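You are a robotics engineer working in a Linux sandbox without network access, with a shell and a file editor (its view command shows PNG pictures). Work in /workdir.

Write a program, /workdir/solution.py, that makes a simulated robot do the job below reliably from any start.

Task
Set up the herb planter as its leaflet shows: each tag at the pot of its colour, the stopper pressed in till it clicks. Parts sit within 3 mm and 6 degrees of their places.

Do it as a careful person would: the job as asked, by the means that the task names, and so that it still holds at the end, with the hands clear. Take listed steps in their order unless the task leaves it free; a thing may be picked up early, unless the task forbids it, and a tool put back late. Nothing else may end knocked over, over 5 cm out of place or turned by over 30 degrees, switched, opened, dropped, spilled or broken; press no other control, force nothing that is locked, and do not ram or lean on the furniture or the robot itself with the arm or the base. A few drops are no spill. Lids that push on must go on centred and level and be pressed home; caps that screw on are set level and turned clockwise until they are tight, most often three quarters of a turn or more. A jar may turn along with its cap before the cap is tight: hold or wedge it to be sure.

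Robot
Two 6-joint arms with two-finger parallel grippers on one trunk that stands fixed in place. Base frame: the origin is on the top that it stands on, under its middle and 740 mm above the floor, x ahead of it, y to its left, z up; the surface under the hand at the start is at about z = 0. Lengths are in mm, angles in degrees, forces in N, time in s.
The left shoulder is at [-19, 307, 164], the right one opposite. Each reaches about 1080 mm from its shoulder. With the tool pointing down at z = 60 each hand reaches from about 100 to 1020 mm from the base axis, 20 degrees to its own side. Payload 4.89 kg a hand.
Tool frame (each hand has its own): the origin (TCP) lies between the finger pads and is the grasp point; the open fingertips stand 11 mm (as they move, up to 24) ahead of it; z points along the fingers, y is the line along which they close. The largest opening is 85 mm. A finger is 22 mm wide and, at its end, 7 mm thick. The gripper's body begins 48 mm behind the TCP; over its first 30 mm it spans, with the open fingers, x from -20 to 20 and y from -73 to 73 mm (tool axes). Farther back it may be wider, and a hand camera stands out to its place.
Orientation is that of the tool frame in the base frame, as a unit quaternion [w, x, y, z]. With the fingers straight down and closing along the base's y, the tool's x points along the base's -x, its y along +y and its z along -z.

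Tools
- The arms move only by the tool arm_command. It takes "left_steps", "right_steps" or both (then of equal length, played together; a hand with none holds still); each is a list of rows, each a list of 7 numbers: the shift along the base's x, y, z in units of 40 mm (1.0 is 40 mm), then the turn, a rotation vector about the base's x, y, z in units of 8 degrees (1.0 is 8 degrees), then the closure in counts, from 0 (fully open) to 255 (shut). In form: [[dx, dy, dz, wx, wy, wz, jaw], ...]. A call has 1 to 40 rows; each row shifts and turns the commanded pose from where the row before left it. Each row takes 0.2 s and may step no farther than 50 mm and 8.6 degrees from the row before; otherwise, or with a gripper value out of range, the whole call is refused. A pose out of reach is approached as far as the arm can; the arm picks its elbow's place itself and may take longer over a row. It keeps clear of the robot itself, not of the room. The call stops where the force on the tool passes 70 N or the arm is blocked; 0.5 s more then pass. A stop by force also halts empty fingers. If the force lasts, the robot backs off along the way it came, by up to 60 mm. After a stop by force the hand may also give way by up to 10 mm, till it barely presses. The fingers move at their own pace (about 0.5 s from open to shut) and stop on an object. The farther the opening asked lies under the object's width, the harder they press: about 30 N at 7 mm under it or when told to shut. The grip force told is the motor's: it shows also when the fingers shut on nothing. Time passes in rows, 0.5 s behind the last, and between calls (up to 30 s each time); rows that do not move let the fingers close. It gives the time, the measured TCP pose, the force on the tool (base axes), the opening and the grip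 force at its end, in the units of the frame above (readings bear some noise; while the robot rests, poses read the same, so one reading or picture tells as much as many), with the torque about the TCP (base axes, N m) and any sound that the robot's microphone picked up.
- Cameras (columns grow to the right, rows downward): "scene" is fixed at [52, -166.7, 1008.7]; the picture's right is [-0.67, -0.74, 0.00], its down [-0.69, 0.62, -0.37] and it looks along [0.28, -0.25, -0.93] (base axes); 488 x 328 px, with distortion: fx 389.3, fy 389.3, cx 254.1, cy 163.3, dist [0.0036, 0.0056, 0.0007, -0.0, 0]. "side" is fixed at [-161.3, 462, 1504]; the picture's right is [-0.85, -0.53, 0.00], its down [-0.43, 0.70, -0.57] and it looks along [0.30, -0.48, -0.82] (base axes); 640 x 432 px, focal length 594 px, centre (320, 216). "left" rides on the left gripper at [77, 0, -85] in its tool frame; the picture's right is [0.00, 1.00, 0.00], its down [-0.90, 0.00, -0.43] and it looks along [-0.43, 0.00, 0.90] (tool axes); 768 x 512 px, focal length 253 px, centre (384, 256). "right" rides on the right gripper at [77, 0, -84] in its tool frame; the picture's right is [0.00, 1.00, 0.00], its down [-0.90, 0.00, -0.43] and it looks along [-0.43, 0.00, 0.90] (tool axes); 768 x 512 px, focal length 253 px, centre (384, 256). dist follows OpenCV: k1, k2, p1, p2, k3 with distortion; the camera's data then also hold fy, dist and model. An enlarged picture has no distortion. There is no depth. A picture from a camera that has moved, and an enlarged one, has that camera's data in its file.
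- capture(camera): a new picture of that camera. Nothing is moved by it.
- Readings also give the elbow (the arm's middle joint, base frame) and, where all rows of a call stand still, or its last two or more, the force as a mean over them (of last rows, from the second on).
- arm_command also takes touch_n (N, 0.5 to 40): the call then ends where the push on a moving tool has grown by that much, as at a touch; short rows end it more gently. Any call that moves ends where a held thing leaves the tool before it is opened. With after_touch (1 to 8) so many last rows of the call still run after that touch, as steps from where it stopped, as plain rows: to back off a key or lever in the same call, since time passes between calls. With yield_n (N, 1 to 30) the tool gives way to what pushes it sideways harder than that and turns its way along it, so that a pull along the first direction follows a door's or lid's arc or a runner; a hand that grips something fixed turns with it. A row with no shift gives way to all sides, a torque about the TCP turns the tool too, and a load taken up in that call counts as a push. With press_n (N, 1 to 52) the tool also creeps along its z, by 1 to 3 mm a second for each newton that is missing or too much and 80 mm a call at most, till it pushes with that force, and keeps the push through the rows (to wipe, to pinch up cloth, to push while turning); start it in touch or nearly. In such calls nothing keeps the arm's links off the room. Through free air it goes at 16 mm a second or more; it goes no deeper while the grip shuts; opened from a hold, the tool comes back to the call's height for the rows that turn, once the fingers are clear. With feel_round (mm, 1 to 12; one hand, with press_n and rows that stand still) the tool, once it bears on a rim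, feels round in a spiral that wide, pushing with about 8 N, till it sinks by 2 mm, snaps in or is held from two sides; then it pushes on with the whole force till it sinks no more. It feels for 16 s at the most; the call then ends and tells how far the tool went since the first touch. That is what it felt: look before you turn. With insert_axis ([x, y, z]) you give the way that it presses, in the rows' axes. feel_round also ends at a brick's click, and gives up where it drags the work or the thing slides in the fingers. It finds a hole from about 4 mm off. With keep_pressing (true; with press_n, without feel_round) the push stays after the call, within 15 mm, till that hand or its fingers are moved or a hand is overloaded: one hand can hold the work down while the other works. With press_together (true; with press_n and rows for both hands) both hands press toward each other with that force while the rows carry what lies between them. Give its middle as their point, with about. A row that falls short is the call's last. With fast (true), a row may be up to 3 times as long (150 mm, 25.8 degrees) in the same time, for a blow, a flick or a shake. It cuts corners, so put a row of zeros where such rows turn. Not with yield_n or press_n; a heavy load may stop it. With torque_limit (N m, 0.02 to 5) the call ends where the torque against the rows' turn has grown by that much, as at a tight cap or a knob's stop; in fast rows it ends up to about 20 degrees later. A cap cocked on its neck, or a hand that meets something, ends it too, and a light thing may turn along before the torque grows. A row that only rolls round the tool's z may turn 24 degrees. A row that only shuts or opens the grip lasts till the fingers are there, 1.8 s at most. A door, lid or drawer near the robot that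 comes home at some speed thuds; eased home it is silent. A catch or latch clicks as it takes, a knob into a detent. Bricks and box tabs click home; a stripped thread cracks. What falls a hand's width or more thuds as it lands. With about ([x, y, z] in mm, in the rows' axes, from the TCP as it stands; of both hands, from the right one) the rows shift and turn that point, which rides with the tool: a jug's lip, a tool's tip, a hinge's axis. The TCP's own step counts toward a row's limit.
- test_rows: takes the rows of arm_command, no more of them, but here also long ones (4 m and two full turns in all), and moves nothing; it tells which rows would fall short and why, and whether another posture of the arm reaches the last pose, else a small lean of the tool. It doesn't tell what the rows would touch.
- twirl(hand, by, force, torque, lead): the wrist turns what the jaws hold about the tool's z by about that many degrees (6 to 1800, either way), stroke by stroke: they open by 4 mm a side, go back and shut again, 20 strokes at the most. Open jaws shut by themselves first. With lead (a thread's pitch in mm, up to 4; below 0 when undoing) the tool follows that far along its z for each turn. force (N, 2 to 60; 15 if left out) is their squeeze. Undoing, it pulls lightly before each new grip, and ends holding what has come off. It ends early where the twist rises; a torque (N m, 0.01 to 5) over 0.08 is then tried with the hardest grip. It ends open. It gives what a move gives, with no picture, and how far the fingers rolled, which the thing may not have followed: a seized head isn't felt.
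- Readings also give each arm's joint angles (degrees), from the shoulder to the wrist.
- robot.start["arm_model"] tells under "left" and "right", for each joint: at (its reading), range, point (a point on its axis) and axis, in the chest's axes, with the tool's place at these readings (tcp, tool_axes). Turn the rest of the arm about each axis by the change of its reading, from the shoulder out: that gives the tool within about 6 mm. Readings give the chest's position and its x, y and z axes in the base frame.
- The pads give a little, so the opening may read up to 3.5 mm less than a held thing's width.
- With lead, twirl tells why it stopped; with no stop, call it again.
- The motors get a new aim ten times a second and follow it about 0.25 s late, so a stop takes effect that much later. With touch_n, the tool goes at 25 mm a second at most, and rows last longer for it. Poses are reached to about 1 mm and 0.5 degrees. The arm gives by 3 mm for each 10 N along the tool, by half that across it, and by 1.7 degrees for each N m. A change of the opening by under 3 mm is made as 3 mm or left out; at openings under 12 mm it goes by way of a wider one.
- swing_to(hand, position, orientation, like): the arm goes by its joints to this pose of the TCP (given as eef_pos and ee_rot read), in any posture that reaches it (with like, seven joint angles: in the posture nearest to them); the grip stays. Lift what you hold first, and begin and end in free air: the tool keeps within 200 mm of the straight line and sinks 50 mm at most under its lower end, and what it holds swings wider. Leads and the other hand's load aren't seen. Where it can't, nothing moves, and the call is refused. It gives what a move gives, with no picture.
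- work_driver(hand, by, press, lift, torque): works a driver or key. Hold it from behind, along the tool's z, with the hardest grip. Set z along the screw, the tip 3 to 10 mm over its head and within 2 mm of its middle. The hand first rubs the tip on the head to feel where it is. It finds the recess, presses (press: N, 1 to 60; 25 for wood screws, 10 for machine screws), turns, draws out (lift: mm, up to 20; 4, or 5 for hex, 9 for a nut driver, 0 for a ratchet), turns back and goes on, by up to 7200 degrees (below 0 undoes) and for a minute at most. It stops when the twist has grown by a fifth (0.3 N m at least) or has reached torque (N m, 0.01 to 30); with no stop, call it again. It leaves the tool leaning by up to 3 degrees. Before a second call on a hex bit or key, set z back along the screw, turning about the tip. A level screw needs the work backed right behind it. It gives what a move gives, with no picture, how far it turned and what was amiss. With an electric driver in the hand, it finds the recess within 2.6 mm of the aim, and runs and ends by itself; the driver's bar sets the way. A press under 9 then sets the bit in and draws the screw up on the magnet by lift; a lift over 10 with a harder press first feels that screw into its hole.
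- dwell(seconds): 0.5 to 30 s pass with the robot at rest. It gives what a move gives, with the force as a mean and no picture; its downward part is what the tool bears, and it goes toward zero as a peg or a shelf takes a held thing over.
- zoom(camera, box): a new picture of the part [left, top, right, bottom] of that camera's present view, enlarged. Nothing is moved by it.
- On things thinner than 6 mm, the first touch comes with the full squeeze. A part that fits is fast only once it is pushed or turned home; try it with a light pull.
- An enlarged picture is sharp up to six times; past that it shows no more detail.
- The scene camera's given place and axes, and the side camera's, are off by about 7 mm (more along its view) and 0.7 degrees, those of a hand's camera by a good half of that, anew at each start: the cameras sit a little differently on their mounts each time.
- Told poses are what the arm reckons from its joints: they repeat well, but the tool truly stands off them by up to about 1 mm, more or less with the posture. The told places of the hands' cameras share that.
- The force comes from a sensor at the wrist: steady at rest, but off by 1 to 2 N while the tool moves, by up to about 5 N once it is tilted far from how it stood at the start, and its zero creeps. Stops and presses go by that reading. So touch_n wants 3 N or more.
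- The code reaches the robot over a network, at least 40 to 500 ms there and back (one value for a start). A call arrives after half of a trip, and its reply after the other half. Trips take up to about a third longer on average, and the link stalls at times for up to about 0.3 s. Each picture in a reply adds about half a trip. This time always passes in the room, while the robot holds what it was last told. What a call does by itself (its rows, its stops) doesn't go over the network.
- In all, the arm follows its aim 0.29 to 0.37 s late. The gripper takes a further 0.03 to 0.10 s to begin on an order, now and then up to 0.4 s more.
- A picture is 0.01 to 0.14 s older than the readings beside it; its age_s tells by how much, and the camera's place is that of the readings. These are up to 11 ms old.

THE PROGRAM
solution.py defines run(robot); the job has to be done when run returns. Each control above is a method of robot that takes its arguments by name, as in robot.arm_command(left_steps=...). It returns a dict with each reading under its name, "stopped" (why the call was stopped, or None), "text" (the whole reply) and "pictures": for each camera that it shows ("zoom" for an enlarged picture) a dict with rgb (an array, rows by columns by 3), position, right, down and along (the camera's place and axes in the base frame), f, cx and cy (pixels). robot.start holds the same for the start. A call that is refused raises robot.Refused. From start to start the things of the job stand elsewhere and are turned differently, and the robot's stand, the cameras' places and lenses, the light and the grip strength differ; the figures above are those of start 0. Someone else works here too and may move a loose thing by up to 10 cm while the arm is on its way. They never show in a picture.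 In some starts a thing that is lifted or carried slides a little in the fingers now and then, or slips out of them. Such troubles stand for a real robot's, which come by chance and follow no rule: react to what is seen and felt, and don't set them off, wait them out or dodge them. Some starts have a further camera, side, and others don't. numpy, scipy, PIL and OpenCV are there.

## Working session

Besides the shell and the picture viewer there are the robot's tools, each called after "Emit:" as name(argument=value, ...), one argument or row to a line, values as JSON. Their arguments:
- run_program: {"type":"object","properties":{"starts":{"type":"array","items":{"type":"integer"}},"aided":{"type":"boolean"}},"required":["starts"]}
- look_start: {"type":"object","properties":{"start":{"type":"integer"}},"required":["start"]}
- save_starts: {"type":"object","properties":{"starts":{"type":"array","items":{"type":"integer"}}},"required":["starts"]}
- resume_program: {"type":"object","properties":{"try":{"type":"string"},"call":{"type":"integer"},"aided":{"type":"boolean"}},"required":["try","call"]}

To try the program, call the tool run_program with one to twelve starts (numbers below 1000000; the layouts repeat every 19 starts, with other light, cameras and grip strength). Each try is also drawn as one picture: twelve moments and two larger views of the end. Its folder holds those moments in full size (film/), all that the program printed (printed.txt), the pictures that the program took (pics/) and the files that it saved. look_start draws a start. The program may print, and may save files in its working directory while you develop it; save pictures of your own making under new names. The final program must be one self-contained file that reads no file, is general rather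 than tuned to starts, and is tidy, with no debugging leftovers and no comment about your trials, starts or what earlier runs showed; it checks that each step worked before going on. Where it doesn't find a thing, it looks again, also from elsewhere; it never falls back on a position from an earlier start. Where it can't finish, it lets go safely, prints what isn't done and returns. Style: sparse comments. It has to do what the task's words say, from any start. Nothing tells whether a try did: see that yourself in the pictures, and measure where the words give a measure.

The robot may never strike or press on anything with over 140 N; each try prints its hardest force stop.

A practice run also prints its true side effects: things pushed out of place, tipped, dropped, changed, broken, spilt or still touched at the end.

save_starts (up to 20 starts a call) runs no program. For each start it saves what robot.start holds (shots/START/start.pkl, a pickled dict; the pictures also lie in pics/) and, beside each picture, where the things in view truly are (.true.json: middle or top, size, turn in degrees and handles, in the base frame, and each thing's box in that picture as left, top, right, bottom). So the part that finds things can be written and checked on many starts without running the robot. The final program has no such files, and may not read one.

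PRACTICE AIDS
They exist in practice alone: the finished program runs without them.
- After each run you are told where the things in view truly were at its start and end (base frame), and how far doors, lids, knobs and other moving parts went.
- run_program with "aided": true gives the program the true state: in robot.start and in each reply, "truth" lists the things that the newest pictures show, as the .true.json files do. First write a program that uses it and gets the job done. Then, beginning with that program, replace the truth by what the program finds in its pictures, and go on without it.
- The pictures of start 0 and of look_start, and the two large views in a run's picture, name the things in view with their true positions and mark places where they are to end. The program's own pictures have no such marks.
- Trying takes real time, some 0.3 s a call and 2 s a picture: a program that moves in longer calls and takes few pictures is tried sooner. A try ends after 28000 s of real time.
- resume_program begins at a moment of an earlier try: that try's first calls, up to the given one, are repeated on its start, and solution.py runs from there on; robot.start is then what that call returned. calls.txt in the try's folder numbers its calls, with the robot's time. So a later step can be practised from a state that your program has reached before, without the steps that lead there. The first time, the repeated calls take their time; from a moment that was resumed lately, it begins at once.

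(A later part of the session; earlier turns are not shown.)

```bash
cd /workdir && cat dev/src/d_z_find.py dev/src/e_mover.py
```

```text
# ---------------------------------------------------------------- finding

MOUNT_PLAY = ((3, 3, 5, 0.3, 0.3, 0.3), None)
REACHES = (8, 5, 3, 2)


def is_upright_round(thing, pose):
    return thing.solids[0].is_round and abs(pose[2, 2]) > 0.9


def resting(thing, pose=None):
    """The freedom, for fit, of a thing that rests on something level."""
    return (20, 20, 0.1, 0.05, 0.05, 0.01 if is_upright_round(thing, thing.pose if pose is None else pose) else 20), np.eye(3)


def staying(thing):
    """The freedom, for fit, of a resting thing that has been measured before."""
    return (0.25, 0.25, 0.2, 0.05, 0.05, 0.01 if is_upright_round(thing, thing.pose) else 0.4), np.eye(3)


def over(thing, point, margin=0.0):
    return all(np.abs(carry(inv(thing.pose), point)[:2]) < thing.high[:2] + margin)


def rests(thing, supports):
    """The ways in which a thing may stand or lie: a pose over the origin, and what bears it (None for the table)."""
    holder, tank, deck = supports
    if thing is deck:
        return [(DECK_ON_TANK, deck)] if deck.fitted else [(np.eye(4), None), (shift(z=TANK_TOP - 4), tank)]
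    if not isinstance(thing, Part):
        return [(np.eye(4), None)]
    points = np.vstack([s.points for s in thing.solids])
    leans = [turn(X, lean) for lean in (0, *thing.leans)]
    ways = [shift(z=-carry(lean, points)[:, 2].min()) @ lean for lean in leans]
    levels = [(0, None)] + [(t.pose[2, 3] + t.high[2], t) for t in (holder, deck) if t.pose is not None]
    found = [(shift(z=level) @ way, support) for way in ways for level, support in levels]
    found += [(shift(z=max(HOLDER_TOP - thing.sink, 5)), holder)] * bool(thing.high[0] < 25)
    return found + [(shift(z=DECK_ON_TANK[2, 3] + thing.seat[2, 3]), deck)] * deck.fitted


def is_borne(thing, pose, support, supports):
    """Whether a pose lies over what is to bear it."""
    spot = carry(pose, thing.middle)
    if support is None:
        return not any(t.pose is not None and t is not thing and over(t, spot, -8) for t in supports)
    return support.pose is None or support is thing or over(support, spot, 5)


def poses_at(thing, spot, supports):
    """All the poses in which a thing may rest with its middle over a spot."""
    for (rest, support), spin in product(rests(thing, supports), range(0, 360, 20)):
        pose = shift(*spot[:2]) @ turn(Z, spin) @ shift(*-carry(rest, thing.middle)[:2]) @ rest
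        if is_borne(thing, pose, support, supports) and not (spin and is_upright_round(thing, rest)):
            yield pose


def guesses(thing, view, depths, supports):
    """For each patch of the thing's colour and each way to rest, poses that put the thing behind the patch."""
    marked = np.uint8((view.mask(thing.colour) > 0.5) & (depths > 0))
    marked = cv2.morphologyEx(marked, cv2.MORPH_CLOSE, np.ones((3, 3), np.uint8))
    _, _, stats, middles = cv2.connectedComponentsWithStats(marked)
    anchors = [s.points.mean(0) for s in thing.solids if s.colour == thing.colour]
    face = np.prod(np.sort(thing.solids[0].high - thing.solids[0].low)[1:])
    for (area, pixel), (rest, support) in product(zip(stats[1:, 4], middles[1:]), rests(thing, supports)):
        poses = []
        for anchor in carry(rest, anchors):
            spot = view.on_level(pixel[None], anchor[2])[0]
            distance = norm(spot - view.eye)
            if distance < 900 and 0.05 < area * (distance / view.focal) ** 2 / face < 5:
                spins = [0] if is_upright_round(thing, rest) else range(0, 360, 20)
                poses += [shift(*spot) @ turn(Z, spin) @ shift(*-anchor) @ rest for spin in spins]
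        if poses and is_borne(thing, poses[0], support, supports):
            yield poses


def agreement(thing, pose, sights):
    """How well a pose agrees with the colours in views, given with their depths."""
    shares = np.array([view.overlap(thing, pose, depths) for view, depths in sights])
    return shares[:, 0] @ shares[:, 1] / (shares[:, 1].sum() + 0.25) * (1 if pose[2, 2] > 0.9 else 0.8)


def settle(thing, pose, sights):
    """Slides and turns a pose while that makes it agree better."""
    best, stride = agreement(thing, pose, sights), thing.radius / 6
    while stride > thing.radius / 50 + 0.5:
        centre, angle = carry(pose, thing.middle), np.degrees(stride / thing.radius) * 1.5
        moves = [shift(*stride * way) for way in (X, -X, Y, -Y)]
        if not is_upright_round(thing, pose):
            moves += [shift(*centre) @ turn(Z, a) @ shift(*-centre) for a in (angle, -angle)]
        scores = [agreement(thing, move @ pose, sights) for move in moves]
        if max(scores) > best + 1e-3:
            best, pose = max(scores), moves[np.argmax(scores)] @ pose
        else:
            stride /= 2
    return pose


def polish(thing, pose, sights, others):
    """Fits a pose to the edges; gives how well colours and edges then agree, and the pose."""
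    before, thing.pose = thing.pose, pose
    reaches = (10, 6, 3, 2) if thing.radius > 100 else (5, 3, 2)
    edges = fit([view for view, _ in sights], {thing: resting(thing)}, others, reaches)[thing]
    pose, thing.pose = thing.pose, before
    return edges if thing.colour == "wood" else agreement(thing, pose, sights) * (0.2 + 0.8 * edges), pose


def is_near(spot, centre, radius):
    return spot[0] > 20 and norm((spot - centre)[:2]) < radius


def locate(thing, sights, others, supports, centre, radius):
    """Searches for a thing within a radius; gives how well the best pose agrees, and that pose."""
    seeds = []
    for sight in sights:
        for poses in guesses(thing, *sight, supports):
            spot = carry(poses[0], thing.middle)
            if is_near(spot, centre, radius):
                score, pose = max(((agreement(thing, pose, [sight]), pose) for pose in poses), key=FIRST)
                if score > 0.08:
                    seeds.append((agreement(thing, pose, sights), pose))
    tried = []
    for _, pose in sorted(seeds, key=FIRST, reverse=True):
        if all(norm(carry(pose - p, thing.middle)) > thing.radius / 2 or np.abs(pose - p)[2, 2:].max() > 0.5 for p in tried):
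            tried.append(pose)
    flips = [np.eye(4), turn(Z, 180)] if thing is supports[2] else [np.eye(4)]
    poses = [settle(thing, pose, sights) for pose in tried[:6]]
    poses = [pose for pose in poses if is_near(carry(pose, thing.middle), centre, radius)]
    return max([(0.0, None)] + [polish(thing, pose @ flip, sights, others) for pose in poses for flip in flips], key=FIRST)


def room_around(views):
    """The walls behind and to the right, from where the table's wood ends, with what may stand out from them."""
    spots = []
    for view in views:
        wood = view.sample(view.mask("wood"), view.grid) > 0.8
        wood = cv2.erode(np.uint8(wood & ~view.robot.reshape(wood.shape)), np.ones((2, 2), np.uint8))
        _, labels, stats, _ = cv2.connectedComponentsWithStats(wood, connectivity=4)
        spots.append(view.table[((labels > 0) & (stats[labels, 4] > 150)).ravel()])
    spots = np.vstack(spots)
    spots = spots[(spots[:, 0] > 100) & (spots[:, 1] < 400)]
    back, side = np.sort(spots[:, 0])[-8], np.sort(spots[:, 1])[8] - 4
    return [Thing("side wall", [block(3000, 400, 0, 2000)], pose=shift(0, side - 200)),
            Thing("back wall", [block(400, 3000, 0, 2000)], pose=shift(back + 200)),
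            Thing("sill", [block(2000, 134, 245, 287)], pose=shift(back - 1433, side))]


# ---------------------------------------------------------------- moving

# the robot keeps its hands this much farther from the balls of an arm's foot, shoulder and upper arm
BODY_BERTH = np.array([25, 25, 10, 10, 10, 18, 18, 10, 10, 10, 10])


def line(start, end, step=40.0, degrees=8.0):
    """Poses from just after start to end, in even steps."""
    move, spin = end[:3, 3] - start[:3, 3], twist(start, end)
    count = int(max(norm(move) / step, norm(spin) / degrees)) + 1
    return [frame(turn(spin, t)[:3, :3] @ start[:3, :3], start[:3, 3] + t * move)
            for t in np.arange(1, count + 1) / count]


def ball_gaps(centres, balls):
    """Distance from each of centres (n, k, 3) to the nearest of balls (m, 4) or (n, m, 4)."""
    others = np.swapaxes(balls[..., :3], -1, -2)
    squares = (centres ** 2).sum(-1)[..., None] + (others ** 2).sum(-2)[..., None, :] - 2 * centres @ others
    return (np.sqrt(np.maximum(squares, 0)) - balls[..., None, :, 3]).min(-1)


class Mover:
    """Moves the arms, clear of each other and of the things that it has been told of."""

    def __init__(self, robot):
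        self.robot = robot
        self.arms = [Arm(name, robot.start) for name in ("right", "left")]
        self.things, self.clicks = [], 0
        self.random = np.random.default_rng(0)

    def other(self, arm):
        return self.arms[arm is self.arms[0]]

    def standing(self):
        """The things whose place is known and that no hand holds."""
        return [t for t in self.things if t.pose is not None and all(t is not a.held for a in self.arms)]

    def rows(self, arm, poses):
        jaw = float(np.clip((85.1 - arm.opening) * 3, 0, 255))
        return [[*((b[:3, 3] - a[:3, 3]) / 40).tolist(), *(twist(a, b) / 8).tolist(), jaw]
                for a, b in zip([arm.tool] + list(poses), poses)]

    def command(self, arm, poses, **options):
        """Runs through tool poses; gives the last reply."""
        rows = self.rows(arm, poses)
        for first in range(0, len(rows), 40):
            try:
                reply = self.robot.arm_command(**{arm.name + "_steps": rows[first:first + 40]}, **options)
            except self.robot.Refused as refusal:
                raise Trouble(f"a move was refused: {refusal}") from refusal
            for each in self.arms:
                each.read(reply)
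            self.clicks += "snap" in reply["text"] or "click" in reply["text"]
            if "left the tool" in (reply["stopped"] or ""):
                raise Trouble("what the hand held has slipped out")
            if reply["stopped"]:
                break
        return reply

    def follow(self, arm, poses, **options):
        """Runs through free air, and checks that the hand got there."""
        reply = self.command(arm, list(poses) + [poses[-1]], **options)
        if reply["stopped"] or norm(arm.tool[:3, 3] - poses[-1][:3, 3]) > 6 or norm(twist(arm.tool, poses[-1])) > 3:
            raise Trouble(f"the {arm.name} hand fell short: {reply['stopped']}")

    def set_jaws(self, arm, opening):
        arm.opening = opening
        self.command(arm, [arm.tool] * 3)

    def load(self, arm, opening, hold=None, part=None):
        """Balls (x, y, z, radius, room wanted) of the hand and of what it holds, in the tool frame."""
        balls = hand_balls(np.clip(opening, 0, 85))
        if part is None:
            return balls
        held = part.balls()
        return np.vstack([balls, np.c_[carry(hold, held[:, :3]), held[:, 3], np.full(len(held), 7.0)]])

    def room(self, arm, joints, load, skip=(), other_joints=None, floor=0.0):
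        """Room around the arm as a share of the room wanted: a row for each posture, a column for each obstacle."""
        joints = np.atleast_2d(joints)
        things = [t for t in self.standing() if t not in skip]
        room = np.full((len(joints), len(things) + 3), -9.0)
        good = ~np.isnan(joints[:, 0])
        if not good.any():
            return room
        tools, links = arm.forward(joints[good])
        hand = load[:, :3] @ np.swapaxes(tools[:, :3, :3], 1, 2) + tools[:, None, :3, 3]
        centres = np.concatenate([links[:, 4:, :3], hand], 1)
        radii = np.r_[links[0, 4:, 3], load[:, 3]]
        wanted = np.r_[np.full(links.shape[1] - 4, 16.0), load[:, 4]]
        gaps = [t.distance(centres.reshape(-1, 3), 130).reshape(centres.shape[:2]) - t.berth for t in things]
        fixed = np.vstack([self.other(arm).balls(other_joints), MAST])
        fixed[:11, 3] += BODY_BERTH
        links[:, :11, 3] += BODY_BERTH
        gaps.append(ball_gaps(centres, fixed[fixed[:, 3] > 8]) - 6)
        own = np.full(centres.shape[:2], np.inf)
        outer = len(load) + 6
        own[:, -outer:] = ball_gaps(centres[:, -outer:], links[:, :11]) - 4
        front = np.r_[np.zeros(links.shape[1] - 4, bool), load[:, 2] > -170]
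        own[:, front] = np.minimum(own[:, front], ball_gaps(centres[:, front], links[:, 11:21]) - 4)
        low = centres[..., 2].copy()
        low[:, -len(load):] -= floor
        room[good] = np.stack([((g - radii) / wanted).min(1) for g in gaps + [own, low]], 1)
        return room

    def lowest(self, tool, load):
        return (carry(tool, load[:, :3])[:, 2] - load[:, 3]).min()

    def cruise(self, start, end):
        """A height that clears the low things along the way between two points."""
        way = np.linspace(start, end, 20)[:, :2]
        tops = [carry(t.pose, list(product(*zip(t.low, t.high))))[:, 2].max() for t in self.standing()
                if norm(way - t.centre[:2]).min() < t.radius + 90]
        return max([top for top in tops if top < 200] + [75]) + 22

    def rise(self, arm, tool, load, height):
        """The pose straight above, at a height or as near to it as there is room."""
        heights = np.arange(0, max(height - self.lowest(tool, load), 0) + 10, 10)
        poses = np.array([shift(z=h) @ tool for h in heights])
        room = self.room(arm, arm.inverse(poses), load).min(1)
        blocked = np.flatnonzero(room < min(room[0], 1.5) - 0.2)
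        poses, room = poses[:blocked[0] if len(blocked) else None], room[:blocked[0] if len(blocked) else None]
        return poses[np.flatnonzero(room >= min(room.max(), 1.5))[-1]]

    def sweep(self, arm, start, end, step=40.0, degrees=8.0):
        """Postures along the straight way between two postures, in steps of the tool no longer than given."""
        tools = arm.forward(np.linspace(start, end, 25))[0]
        turns = np.einsum("nij,nij->n", tools[1:, :3, :3], tools[:-1, :3, :3])
        pace = max(norm(np.diff(tools[:, :3, 3], axis=0)).max() / step,
                   np.degrees(np.arccos(min((turns.min() - 1) / 2, 1))) / degrees,
                   np.abs(end - start).max() / 24 / 10)
        return np.linspace(start, end, int(24 * pace) + 2)[1:]

    def route(self, arm, start, end, load):
        """Postures at which to change course, on a short free way from start to end."""
        ends = np.array([start, end])
        floor = max(min(135, *(self.lowest(t, load) for t in arm.forward(ends)[0])) - 45, 0)
        at_ends = self.room(arm, ends, load, floor=floor)
        for margin, count in ((2.0, 0), (2.0, 150), (1.2, 400), (0.8, 700)):
            need = np.minimum(at_ends.min(0) - 0.1, margin)
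            spread = self.random.uniform(0.1, 1, (count, 1)) * (30, 30, 35, 40, 25, 45)
            nodes = start + self.random.random((count, 1)) * (end - start) + self.random.normal(size=(count, 6)) * spread
            nodes = nodes[np.isfinite(arm.inverse(arm.forward(nodes)[0])[:, 0])] if count else nodes
            nodes = nodes[arm.slack(nodes) > 0]
            if len(nodes):
                nodes = nodes[(self.room(arm, nodes, load, floor=floor) >= margin).all(1)
                              & (tilt(arm.forward(nodes)[0] @ DOWN) < max(50, *tilt(arm.forward(ends)[0] @ DOWN)))]
            nodes = np.vstack([ends, nodes])
            lengths = norm((nodes[:, None] - nodes) * JOINT_PACE) + 8
            free = set()
            for _ in range(150):
                previous = dijkstra(lengths, indices=1, return_predecessors=True)[1]
                if previous[0] < 0:
                    break
                path = [0]
                while path[-1] != 1:
                    path.append(previous[path[-1]])
                for a, b in zip(path, path[1:]):
                    if (a, b) not in free:
                        postures = self.sweep(arm, nodes[a], nodes[b], 12, 5)
                        if (self.room(arm, postures, load, floor=floor) < need).any():
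                            lengths[a, b] = lengths[b, a] = np.inf
                            break
                        free.add((a, b))
                else:
                    return nodes[path]
        raise Trouble(f"there is no free way for the {arm.name} arm")

    def travel(self, arm, goal, gently=False):
        """Takes the hand to a pose: straight if that is near and free, else up, across and (gently) down."""
        width = max(arm.width, arm.opening)
        load = self.load(arm, width, arm.hold, arm.held)
        if np.isnan(arm.inverse(goal)[0, 0]):
            raise Trouble(f"the {arm.name} arm does not reach there")
        if norm(goal[:3, 3] - arm.tool[:3, 3]) < 60 and norm(twist(arm.tool, goal)) < 20:
            joints = arm.inverse(np.array([arm.tool] + line(arm.tool, goal, 8, 3)))
            room = self.room(arm, joints, load)
            if np.abs(np.diff(joints, axis=0)).max() < 20 and (room >= np.minimum(room[[0, -1]].min(0) - 0.1, 1.5)).all():
                return self.follow(arm, line(arm.tool, goal, 20))
        height = self.cruise(arm.tool[:3, 3], goal[:3, 3])
        first, last = self.rise(arm, arm.tool, load, height), self.rise(arm, goal, load, height)
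        start = arm.inverse(first)[0]
        stops = self.route(arm, arm.joints if np.isnan(start[0]) else start, arm.inverse(last)[0], load)
        poses = line(arm.tool, first, 30) + [first]
        for a, b in zip(stops, stops[1:]):
            poses += list(arm.forward(self.sweep(arm, a, b))[0])
            poses.append(poses[-1])
        if gently:
            self.follow(arm, poses)
            self.follow(arm, line(arm.tool, goal, 10), touch_n=9)
        else:
            self.follow(arm, poses + line(last, goal, 30))

    def parks(self, arm):
        """Postures, high over the table, in which an arm can wait."""
        pans = (10, 45, -30) if arm.side > 0 else (-25, 10)
        return [np.array([pan, -20, 70, 50, 90, 0.0]) for pan in pans]

    def park(self, arm, joints=None):
        joints = self.parks(arm)[0] if joints is None else joints
        if np.abs(arm.joints - joints).max() > 3:
            self.travel(arm, arm.forward(joints)[0][0])

    def vantage(self, arm, target, distance, unlike=(), other_joints=None, skip=()):
        """The cost and tool pose of the best free view of a point, from a direction unlike those given."""
        aim = shift(*carry(CAMERA, distance * np.array([0, -0.2, 0.98])))
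        tools = np.array([shift(*target) @ turn(Z, spin) @ turn(Y, -lean) @ turn(X, roll) @ DOWN @ inv(aim)
                          for spin, lean, roll in product(range(0, 360, 20), (-15, 0, 15, 35), (0, -25, 25))])
        joints, load = arm.inverse(tools), self.load(arm, max(arm.width, arm.opening), arm.hold, arm.held)
        room = self.room(arm, joints, load, other_joints=other_joints, floor=60).min(1)
        eyes = (tools @ CAMERA)[:, :3, 3]
        cost = norm((joints - arm.joints) * JOINT_PACE) / 100 + tilt(tools @ DOWN) / 40 + 4 * np.maximum(2.5 - room, 0)
        for direction in unlike:
            cost += 5 * np.maximum(1 - norm(unit(eyes - target) - direction) / 0.6, 0)
        spots = target + 25 * np.array([0 * Z, X, -X, Y, -Y])
        others = np.vstack([MAST, self.other(arm).balls(other_joints)])
        best = (np.inf, None)
        for i in [i for i in np.argsort(cost) if room[i] > 1]:
            if cost[i] > best[0]:
                break
            hidden = behind_balls(eyes[i], spots, np.vstack([arm.forward(joints[i])[1][0], others]))
            for thing in self.standing():
                if thing not in skip:
                    hidden |= thing.entry(eyes[i], spots) < 0.97
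            total = cost[i] + 8 * hidden[0] + 6 * hidden.mean()
            if total < best[0]:
                best = (total, tools[i])
        return best
```

```bash
cd /workdir && cat dev/src/f_scene.py
```

```text
# ---------------------------------------------------------------- keeping track of the table

class Scene(Mover):
    """Finds the things with the hands' cameras, and notices when they have moved."""

    def __init__(self, robot):
        super().__init__(robot)
        self.parts = make_parts()
        self.deck, self.tank, self.holder, self.leaflet = self.parts[0], make_tank(), make_holder(), make_leaflet()
        self.stopper, self.pots, self.tags = self.parts[1], self.parts[4:7], self.parts[7:]
        self.supports = self.holder, self.tank, self.deck
        self.things = [self.tank, self.leaflet, self.holder] + self.parts
        self.last_seen, self.doubted = {}, set()

    def others(self, thing):
        return [t for t in self.things if t.pose is not None and t is not thing]

    def calibrated(self):
        return [arm for arm in self.arms if arm.calibrated]

    def base_of(self, part):
        return self.tank if part is self.deck else self.deck

    def seat(self, part):
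        return self.base_of(part).pose @ part.seat

    def sights(self, thing, views):
        return [(view, view.depths(self.others(thing), thing.colour)) for view in views]

    def look(self, arm):
        if arm.held:
            arm.held.pose = arm.tool @ arm.hold
        picture = self.robot.capture(camera=arm.name)["pictures"][arm.name]
        return View(picture, arm, np.vstack([MAST] + [each.balls() for each in self.arms]))

    def make_way(self, arm, park):
        """Parks the other arm, if need be after this one has got out of its way."""
        try:
            self.park(self.other(arm), park)
        except Trouble:
            self.park(arm)
            self.park(self.other(arm), park)

    def look_at(self, target, distance, earlier=(), arms=None):
        """A view of a point from a direction unlike those of earlier views, or None."""
        unlike = [unit(view.eye - target) for view in earlier]
        skip = [t for t in self.standing() if t.distance(target[None])[0] < 5]
        options = []
        for arm in arms or self.arms:
            park = self.parks(self.other(arm))[0]
            cost, tool = self.vantage(arm, target, distance, unlike, park, skip)
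            options.append((cost + (not arm.calibrated) * (arm is self.arms[1]), arm, park, tool))
        for _, arm, park, tool in sorted(options, key=FIRST):
            if tool is not None:
                try:
                    self.make_way(arm, park)
                    self.travel(arm, tool)
                    return self.look(arm)
                except Trouble as trouble:
                    print(f"No view with the {arm.name} hand: {trouble}")
        return None

    def look_round(self, targets, distance, arms=None):
        views = []
        for target in np.array(targets, float):
            view = self.look_at(target, distance, views, arms) or self.look_at(target, 1.6 * distance, views, arms)
            views += [view] * (view is not None)
        return views

    def adjust(self, views, things, freedom=resting):
        """Fits things and the cameras' mounts to views."""
        free = {thing: freedom(thing) for thing in things if thing.pose is not None}
        free.update({view.arm.mount: MOUNT_PLAY for view in views})
        return fit(views, free, self.others(None))

    def calibrate(self, arm, views=()):
        """Learns how a hand's camera sits, from views of the deck from three sides."""
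        spots = [carry(self.deck.pose, (x, 0, DECK_TOP)) for x in (60, -60, 0)]
        close = self.look_round(spots, 230, [arm])
        known = [t for t in [self.tank, self.holder] + self.parts if t in self.standing()]
        self.adjust(list(views) + close, known, resting if views else staying)
        arm.calibrated = True
        self.note("calibrated", self.deck, arm.name, np.r_[arm.mount.pose[:3, 3], twist(np.eye(4), arm.mount.pose)])
        return close

    def put(self, thing, pose):
        """Notes a thing's pose, and with it those of the parts fitted to it."""
        thing.pose = pose
        if thing is self.tank and pose is not None and pose[1, 0] > 0:
            thing.pose = pose @ turn(Z, 180)
        if thing is self.deck and self.deck.fitted and pose is not None:
            for part in self.parts[1:]:
                if part.fitted:
                    part.pose = pose @ part.seat
            if self.tank.pose is None or norm((pose - self.tank.pose)[:2, 3]) > 3:
                self.tank.pose = pose @ inv(DECK_ON_TANK)

    def search(self, thing, views, centre, radius):
        """How well the best pose of a thing agrees with views, and that pose."""
        sights, others = self.sights(thing, views), self.others(thing)
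        if thing is self.leaflet:
            starts = [shift(*self.tank.pose[:3, 3] + (160, y, 0)) @ turn(Z, -90) for y in (-60, 0, 60)]
            starts = [settle(thing, pose, sights) for pose in starts]
        elif thing is self.holder:
            tags = [p for p in self.tags if p.pose is not None and not p.fitted and p.pose[2, 2] > 0.9]
            starts = [shift(*tag.pose[:2, 3]) @ frame(tag.pose[:3, :3]) @ flip @ shift(*-slot[:2, 3])
                      for tag in tags for flip in tag.symmetry for slot in SLOTS]
            starts.sort(key=lambda pose: -sum((np.abs(carry(inv(pose), tag.centre)[:2]) < (65, 45)).all() for tag in tags))
            starts = starts[:6]
        else:
            return locate(thing, sights, others, self.supports, centre, radius)
        return max([(0.0, None)] + [polish(thing, pose, sights, others) for pose in starts], key=FIRST)

    def identify(self, views, things, least=0.2):
        """Looks in views for those of things whose place is unknown."""
        for thing in things:
            if thing.pose is None:
                whole = (np.array([400, -200, 0]), 700) if self.tank.pose is None else (self.tank.centre, 600)
                score, pose = self.search(thing, views, *self.last_seen.get(thing, whole))
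                self.note("identify", thing, score, pose)
                if score > (0.4 if thing is self.holder else least):
                    self.put(thing, pose)

    def identify_parts(self, views):
        """The pots first, and the holder by the tags that stand in it."""
        self.identify(views, [self.tank, self.deck] + self.parts[4:])
        if self.holder.pose is None:
            self.identify(views, [self.holder])
            for tag in self.tags:
                if self.holder.pose is not None and tag.pose is not None and over(self.holder, tag.centre):
                    tag.pose[2, 3] = 5 if tag.pose[2, 2] > 0.9 else tag.pose[2, 3]
        self.identify(views, self.parts[1:4])

    def survey(self):
        right, left = self.arms
        self.follow(left, line(left.tool, shift(330, 140, 470) @ DOWN))
        self.follow(right, line(right.tool, shift(330, -280, 470) @ DOWN))
        views = [self.look(arm) for arm in self.arms]
        self.things += room_around(views)
        for spot in ((400, -200, 0), (350, -400, 0), (350, 0, 0)):
            self.identify(views, [self.tank])
            if self.tank.pose is None:
                views += self.look_round([spot], 500)
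        if self.tank.pose is None:
            raise Trouble("the tank was not found")
        self.identify(views, [self.leaflet], least=0)
        x, y, _ = self.tank.centre
        views += self.look_round([(x - 50, y + 280, 30), (x - 20, y - 300, 30), (x - 230, y - 200, 30)], 380)
        self.identify(views, [self.deck])
        self.find(self.deck)
        self.adjust(views, [self.tank, self.deck])
        self.identify(views, self.pots)
        views += self.calibrate(right, views)
        self.identify_parts(views)
        self.adjust(views, [self.tank, self.holder] + self.parts)
        fit(views, {self.leaflet: resting(self.leaflet)}, self.others(None), (12,) + REACHES)
        self.things[-3:] = room_around(views)
        for part in self.parts:
            self.find(part)

    def find(self, thing):
        """Looks from more and more places till a thing's place is known."""
        x, y, _ = self.tank.centre
        spots = [(x + dx, y + dy, 30) for dx, dy in ((0, -310), (-220, -300), (130, -310), (-220, 0), (-150, 280), (80, 280),
                                                     (60, 0), (-280, 200), (-150, 480), (80, 480))]
        if thing in self.last_seen:
            near = self.last_seen[thing][0] * (1, 1, 0) + 40 * Z
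            spots = [near, near] + sorted(spots, key=lambda spot: norm(spot - near))
        views = []
        for i, spot in enumerate(spots):
            if thing.pose is not None:
                break
            if i == 2:
                self.last_seen.pop(thing, None)
            view = self.look_at(np.array(spot, float), 300, views[-1:])
            if view is not None:
                views.append(view)
                self.identify_parts(views[-3:])
        if thing.pose is None:
            raise Trouble(f"the {thing.name} was not found")

    def lose(self, thing, radius=160):
        if thing.pose is not None:
            self.last_seen[thing] = thing.centre, radius
        thing.pose = None

    def track(self, thing, view):
        """Measures a thing afresh in a view; tells whether it has moved, or is lost."""
        known, centre, others = thing.pose, thing.centre, self.others(thing)
        edges, fitted = self.remeasure(thing, [view], others)
        self.note("refresh", thing, edges, fitted)
        if edges < 0.6:
            sights = self.sights(thing, [view])
            colours, seen = view.overlap(thing, fitted, sights[0][1])
            rival, pose = max(polish(thing, known, sights, others), self.search(thing, [view], centre, 150), key=FIRST)
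            self.note("rival", thing, rival, pose, colours, seen)
            apart = norm(carry(pose, thing.middle) - centre) > 6 or not thing.solids[0].is_round and norm(twist(pose, known)) > 8
            if apart and rival > max(0.25, colours * (0.3 + 1.2 * edges)) and (colours < 0.4 or rival > 0.5):
                self.put(thing, pose)
                return True
            if seen > 0.4 and edges < 0.4 and thing not in self.doubted:
                self.doubted.add(thing)
                if colours < 0.1:
                    self.lose(thing)
                return True
        self.put(thing, fitted if edges > 0.35 else known)
        return norm(thing.centre - centre) > 6

    def refresh(self, view, target):
        """Tracks a target, and follows the loose things near it that have clearly gone; tells whether any has moved."""
        moved = self.track(target, view)
        if moved and self.holder.pose is not None and self.holder.distance(view.eye[None])[0] < 250:
            score, _ = polish(self.holder, self.holder.pose, self.sights(self.holder, [view]), self.others(self.holder))
            self.note("refresh", self.holder, score, self.holder.pose)
            if score < 0.3 and not view.hidden(carry(self.holder.pose, [HOLDER_TOP * Z]), [])[0]:
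                for part in self.parts:
                    if part in self.standing() and not part.fitted and over(self.holder, part.centre):
                        self.lose(part)
                self.lose(self.holder)
        for thing in self.parts:
            if thing in self.standing() and thing is not target and not thing.fitted and norm(thing.centre - view.eye) < 300:
                score, seen = view.overlap(thing, thing.pose, self.sights(thing, [view])[0][1])
                if seen > 0.6 and score < 0.1:
                    rival, pose = self.search(thing, [view], thing.centre, 130)
                    self.note("rival", thing, rival, pose)
                    if rival > 0.35 and norm(carry(pose, thing.middle) - thing.centre) > 12:
                        self.put(thing, pose)
                        moved = True
        return moved

    def seat_trials(self, part, views):
        """Measures a part's seat afresh; gives trials, for best_fit, of the part at and over it."""
        base = self.base_of(part)
        edges, pose = self.remeasure(base, views, self.others(part))
        base.pose = pose if edges > 0.35 else base.pose
        seat, spin = self.seat(part), 0.01 if part.solids[0].is_round else 1
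        return [(0, seat, ((0.3, 0.3, 0.5, 0.5, 0.5, spin), np.eye(3)), REACHES)] + [
            (0.12, shift(z=raised * part.sink) @ seat, ((1, 1, 2, 1.5, 1.5, spin), np.eye(3)), REACHES)
            for raised in (0.15, 0.35, 0.6, 1)]

    def remeasure(self, thing, views, others):
        """The share of its edges that are seen, and the pose, of a thing that should not have moved."""
        return best_fit(views, thing, others, [(0, thing.pose, staying(thing), REACHES[1:]),
                                               (0.1, thing.pose, resting(thing), REACHES)])

    def inspect(self, part, views, trials):
        """Gives a part the best pose out of trials; tells the share of its edges that are seen there."""
        share, part.pose = best_fit(views, part, self.others(None), trials)
        self.note("check", part, {0: share}, inv(self.seat(part)) @ part.pose, views[0])
        return share

    def study(self, part):
        """Makes out from three sides where and how a part rests; tells the share of its edges that are seen so."""
        views = self.look_round([part.centre] * 3, 165 + part.radius, self.calibrated())
        if not views:
            return 0
        score, found = self.search(part, views, part.centre, 150)
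        self.note("identify", part, score, found)
        poses = [part.pose, found] if score > 0.2 else [part.pose]
        spot = carry(poses[-1], part.middle)
        trials = [(0.03, pose, resting(part, pose), REACHES) for pose in poses + list(poses_at(part, spot, self.supports))]
        near_seat = norm(spot - carry(self.seat(part), part.middle)) < part.sink + 25
        share = self.inspect(part, views, (self.seat_trials(part, views) if near_seat else []) + trials)
        if part in self.tags and not near_seat:  # a tag's head has the same edges either way up
            flipped, sights = part.pose @ shift(z=62) @ turn(X, 180), self.sights(part, views)
            gains = [view.overlap(part, flipped, depths)[0] - view.overlap(part, part.pose, depths)[0] for view, depths in sights]
            part.pose = flipped if np.mean(gains) > 0.04 else part.pose
        if share < 0.65:
            askew = (5, 5, 5, 12, 12, 0.01 if part.solids[0].is_round else 12), part.pose[:3, :3]
            share = self.inspect(part, views, [(0, part.pose, staying(part), (2,)), (0.15, part.pose, askew, (12, 8) + REACHES)])
        if share < 0.4 and score < 0.35:
            self.lose(part)
            raise Trouble(f"the {part.name} is not where it seemed to be")
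        return share

    def note(self, *args):
        pass
```

```bash
cd /workdir && cat dev/src/g_plan.py
```

```text
# ---------------------------------------------------------------- choosing grasps

# park is the other arm's posture, hand the tool's pose in the part's frame, pick and place are turns of the part
Plan = namedtuple("Plan", "cost arm park grip hand pick place goal", defaults=[None] * 7)
STRADDLE = frame(np.array([Y, X, -Z]).T)


class Goal(namedtuple("Goal", "base spot")):
    """A place for a part: a pose on a thing or, with no base, on the table."""

    @property
    def pose(self):
        return self.base.pose @ self.spot if self.base else self.spot


def spins_for(part, pose, way):
    """Those of a part's symmetries with which the tool comes from above and its fingers close level."""
    tools = pose @ np.array(part.symmetry) @ way
    slopes = np.abs(tools[:, 2, 1])
    return [part.symmetry[i] for i in np.argsort(slopes) if tools[i, 2, 2] < -0.45 and slopes[i] < 0.2]


def hands(part, grips, ends):
    """Ways to hold a part that suit both ends (pose, floor) of its move: cost, grip, tool in its frame, spins."""
    found = []
    for grip, lean in product(grips, range(-180, 180, 10)):
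        way = turn(Z, grip.spin) @ turn(X, -lean) @ STRADDLE
        spins = [spins_for(part, pose, way) for pose, _ in ends]
        if not all(spins) or len(part.symmetry) == 1 and abs(lean) > 10:
            continue
        tip, layers = fingertip(grip.width), len(np.unique(grip.patch[:, :2], axis=0))
        origins = grip.patch.mean(0) + carry(way, list(product(range(-20, 21), [0], np.arange(-14, 16) - tip)))
        x, _, z = np.moveaxis((grip.patch - origins[:, None]) @ way[:3, :3], 2, 0)
        pinched = (np.abs(x) < 9.5) & (z < tip - 2) & (z > tip - 34)
        touch = pinched.sum(1) / min(layers, 5)
        offset = (x * pinched).sum(1) / np.maximum(pinched.sum(1), 1)
        tips = origins[:, None] + carry(way, hand_balls(grip.width)[:15:5, :3])
        free = np.min([carry(pose @ spin[0], tips)[..., 2].min(1) - 3.7 - floor for (pose, floor), spin in zip(ends, spins)], 0)
        slant = np.mean([tilt(pose @ spin[0] @ way @ DOWN) for (pose, _), spin in zip(ends, spins)])
        view = np.degrees(np.arccos(unit(origins + (way @ CAMERA)[:3, 3] - grip.patch.mean(0))[:, 2]))
        cost = (0.15 * np.maximum(10 - touch, 0) + 0.03 * np.maximum(touch - 10, 0) + 0.5 * np.maximum(2.5 - free, 0)
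                + 0.06 * np.abs(offset) + slant / 60 + np.maximum(view - 48, 0) / 18
                + np.maximum(22 - view, 0) / 30 * (part.sink > 30) + np.maximum(4 - touch, 0))
        cost[(touch < (2 if part.high[1] < 5 else 4)) | (free < 0.8)] = np.inf
        kinds = (touch > 0, touch <= touch[cost.argmin()] - 3, offset > 4.5, offset < -4.5, free > 6.5)
        for i in {np.where(kind, cost, np.inf).argmin() for kind in kinds if np.isfinite(cost[kind]).any()}:
            found.append((cost[i], grip, shift(*origins[i]) @ way, spins))
    return sorted(found, key=FIRST)


def floor_under(part, pose):
    return min(carry(pose, s.points)[:, 2].min() for s in part.solids if s.colour)


def is_flat(part):
    return part.high[1] < 5 and abs(part.pose[2, 1]) > 0.9


def above(part, pose, tool, load):
    """How far to raise a tool so that the fingertips are well over a part."""
    top = max(carry(pose, s.points)[:, 2].max() for s in part.solids)
    return max(top + 18 - (carry(tool, load[:, :3])[:, 2] - load[:, 3]).min(), 25)


class Planner(Scene):
    """Chooses the hand, and the way to hold a part."""

    def __init__(self, robot):
        super().__init__(robot)
        self.failed = []

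    def grasp_costs(self, arm, park, part, poses, grip, hand):
        """The cost of coming down on a part at each of poses, and the postures there."""
        load = np.vstack([hand_balls(grip.width + 2 * grip.play), hand_balls(grip.width)[:15:5]])
        tools = np.array(poses) @ hand
        lift = max(above(part, poses[0], tools[0], load), part.sink + 25)
        skip = [part] + [self.tank] * (part is self.deck and over(self.tank, carry(poses[0], part.middle)))
        give = [0.7 * (t in self.tags and part in self.tags) for t in self.standing() if t not in skip] + [0] * 3
        costs = np.zeros(len(tools))
        for height in (0, lift / 3, lift):
            good = np.isfinite(costs)
            if good.any():
                joints = arm.inverse(shift(z=height) @ tools[good])
                room = self.room(arm, joints, load, skip, park) + give
                tight = (1 / np.clip(room, 0.1, 1.6) - 1 / 1.6).sum(1) + np.maximum(1 - arm.slack(joints) / 8, 0)
                costs[good] += np.where(room.min(1) > 0.1, tight, np.inf)
        return costs, arm.inverse(tools)

    def floor(self, part, pose):
        """The level of the surface around a part at a pose."""
        spot = carry(pose, part.middle)
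        tops = [t.pose[2, 3] + t.high[2] for t in self.supports if t is not part and t.pose is not None and over(t, spot)]
        return floor_under(part, pose) if part is self.deck else max(tops + [0])

    def plan(self, part, goal, limit=np.inf):
        """The cheapest way to take a part and set it at a goal, if one costs less than a limit."""
        best = Plan(limit)
        grips = part.grips + part.stem_grips * (goal.base is None)
        ways = hands(part, grips, [(pose, self.floor(part, pose)) for pose in (part.pose, goal.pose)])
        for rank, arm in product(range(2), self.arms):
            park = self.parks(self.other(arm))[rank]
            for cost, grip, hand, (picks, places) in ways:
                cost += rank + 1.0 * (not arm.calibrated)
                if cost > best.cost - 0.3:
                    break
                cost += 1.5 * sum(p.arm is arm and norm(twist(p.hand, hand)) < 15 for p in self.failed)
                take, start = self.grasp_costs(arm, park, part, part.pose @ picks, grip, hand)
                if cost + take.min() < best.cost:
                    give, end = self.grasp_costs(arm, park, part, goal.pose @ places, grip, hand)
                    total = cost + take[:, None] + give + np.nan_to_num(norm((start[:, None] - end) * JOINT_PACE)) / 150
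                    i, j = np.unravel_index(total.argmin(), total.shape)
                    if total[i, j] < best.cost:
                        best = Plan(total[i, j], arm, park, grip, hand, picks[i], places[j], goal)
        return best

    def best_pose(self, arm, park, part, poses, grip, hand):
        """The cost and index of the one of a part's poses at which a hand comes down best."""
        costs, joints = self.grasp_costs(arm, park, part, poses, grip, hand)
        costs += np.nan_to_num(norm((joints - arm.joints) * JOINT_PACE)) / 150
        return costs.min(), costs.argmin()

    def replan(self, plan):
        """A plan with the turn at the goal that suits the part as it now sits in the fingers."""
        part, hand = plan.arm.held, inv(plan.arm.hold)
        spins = [plan.place] + list(part.symmetry)
        return plan._replace(place=spins[self.best_pose(plan.arm, plan.park, part, plan.goal.pose @ spins, plan.grip, hand)[1]])

    def stopovers(self, part):
        """Free places at which a part can be set down for a new grip."""
        others = self.others(part)
        if part in self.tags and self.holder.pose is not None:
            for slot in SLOTS:
                if all(norm((self.holder.pose @ slot - t.pose)[:2, 3]) > 22 for t in self.standing() if t in self.parts):
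                    yield Goal(self.holder, slot)
        x, y, _ = self.tank.centre
        spots = np.array(list(product(np.arange(200, x - 90, 20), np.arange(y - 240, y + 240, 20), [20])))
        space = np.min([t.distance(spots) for t in others] + [ball_gaps(spots[None], a.balls())[0] for a in self.arms], 0)
        spot = spots[np.argmax(np.minimum(space - part.radius, 100) - 0.05 * norm(spots - part.centre))]
        standing, *lying = [way for way, support in rests(part, self.supports) if support is None]
        steady = part in (self.deck, self.stopper, *self.pots)
        for way, spin in product([standing] * steady + lying[:1], (0, 180, 90, 270)):
            if not (spin and is_upright_round(part, way)):
                yield Goal(None, shift(*spot[:2]) @ turn(Z, spin) @ way)

    def choose(self, part):
        """The plan for a part's next move: to its seat or, if that is much easier, to a stopover; None if there is none."""
        seat, here = Goal(self.base_of(part), part.seat), part.pose
        best = self.plan(part, seat, 40)
        for goal in list(self.stopovers(part)) if best.cost > 6 else ():
            part.pose = goal.pose
            later = self.plan(part, seat, min(best.cost - 3, 12))
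            part.pose = here
            first = self.plan(part, goal, best.cost - later.cost - 2) if later.arm else later
            if first.arm:
                best = first._replace(cost=first.cost + later.cost + 2)
        return best if best.arm else None

    def openness(self, part, move):
        """How freely a hand could come down on a part, whichever way round, after a move."""
        spot, opening = part.centre + move, part.grips[0].width + 12
        level = self.floor(part, shift(*move) @ part.pose) + fingertip(opening) + 6
        tools = np.array([shift(*spot[:2], level) @ spin @ DOWN for spin in ROUND[::3]])
        room = [self.room(arm, arm.inverse(tools), hand_balls(opening), [part], self.parks(self.other(arm))[0]).min(1)
                for arm in self.arms]
        return np.clip(np.reshape(room, (4, -1)).max(0), -4, 1.5).mean() - norm(spot - self.tank.centre + 150 * X) / 200

    def slides(self, part):
        """Moves that take a part over free ground toward the open, the best first."""
        balls, feet = part.balls(), np.vstack([MAST] + [arm.balls()[:2] for arm in self.arms])

        def gaps(move):
            centres = carry(part.pose, balls[:, :3]) + move
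            return np.min(np.array([t.distance(centres) for t in self.others(part)] + list(ball_gaps(centres[None], feet)))
                          - balls[:, 3], 1)

        least, now = np.minimum(gaps(0 * X), 4) - 1.5, self.openness(part, 0 * X)
        moves = [length * spin[:3, 0] for spin, length in product(ROUND[::2], (30, 60, 100))]
        rated = [(self.openness(part, move), move) for move in moves
                 if all((gaps(t * move) > least).all() for t in np.linspace(0.1, 1, 7))]
        return [move for rating, move in sorted(rated, key=FIRST, reverse=True) if rating > now]

    def shoving_tools(self, part, way, count=700):
        """Random poses of the shut hand with its tip behind a part, or on it if it lies flat, and how far aside each is."""
        angles = self.random.uniform(0, (360, 58, 360), (count, 3))
        tools = np.array([frame(rotation) @ DOWN for rotation in Rotation.from_euler("zyz", angles, degrees=True).as_matrix()])
        tips = np.array([carry(tool, list(product((-11, 11), (-7, 7), [fingertip(0)]))) for tool in tools])
        body = np.vstack([carry(part.pose, s.points) for s in part.solids])
        aside, back = self.random.uniform((-5, 4), (5, 16), (count, 2)).T
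        if is_flat(part):
            lowest = tips[range(count), tips[..., 2].argmin(1)]
            spots, level = carry(part.pose, part.solids[0].points.mean(0)) - lowest, body[:, 2].max()
        else:
            back += (tips @ way).max(1) - (tips @ way).mean(1) + ((part.centre - body) @ way).max()
            spots, level = part.centre - back[:, None] * way - tips.mean(1), self.floor(part, part.pose) + 2.5
        tools[:, :3, 3] = spots + aside[:, None] * np.cross(Z, way)
        tools[:, 2, 3] = level - tips[..., 2].min(1)
        return tools, np.abs(aside)

    def plan_shove(self, part):
        """How the fingertips can push or drag a part into the open: arm, the other's posture, tool pose and move."""
        for move, arm in product(self.slides(part), self.arms):
            park = self.parks(self.other(arm))[0]
            tools, aside = self.shoving_tools(part, unit(move))
            room = np.full(len(tools), 1.5)
            for i, step in enumerate((0 * Z, 20 * Z, 50 * Z, move / 3, move * 2 / 3, move)):
                good, skip = room > 0.1, [part] if is_flat(part) or i > 2 else []
                if good.any():
                    here = self.room(arm, arm.inverse(shift(*step) @ tools[good]), hand_balls(0), skip, park)
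                    room[good] = np.minimum(room[good], here.min(1))
            if room.max() > 0.1:
                merit = np.where(room > 0.1, room - tilt(tools @ DOWN) / 80 - aside / 15, -np.inf)
                return arm, park, tools[merit.argmax()], move
        raise Trouble(f"no hand gets at the {part.name}")
```

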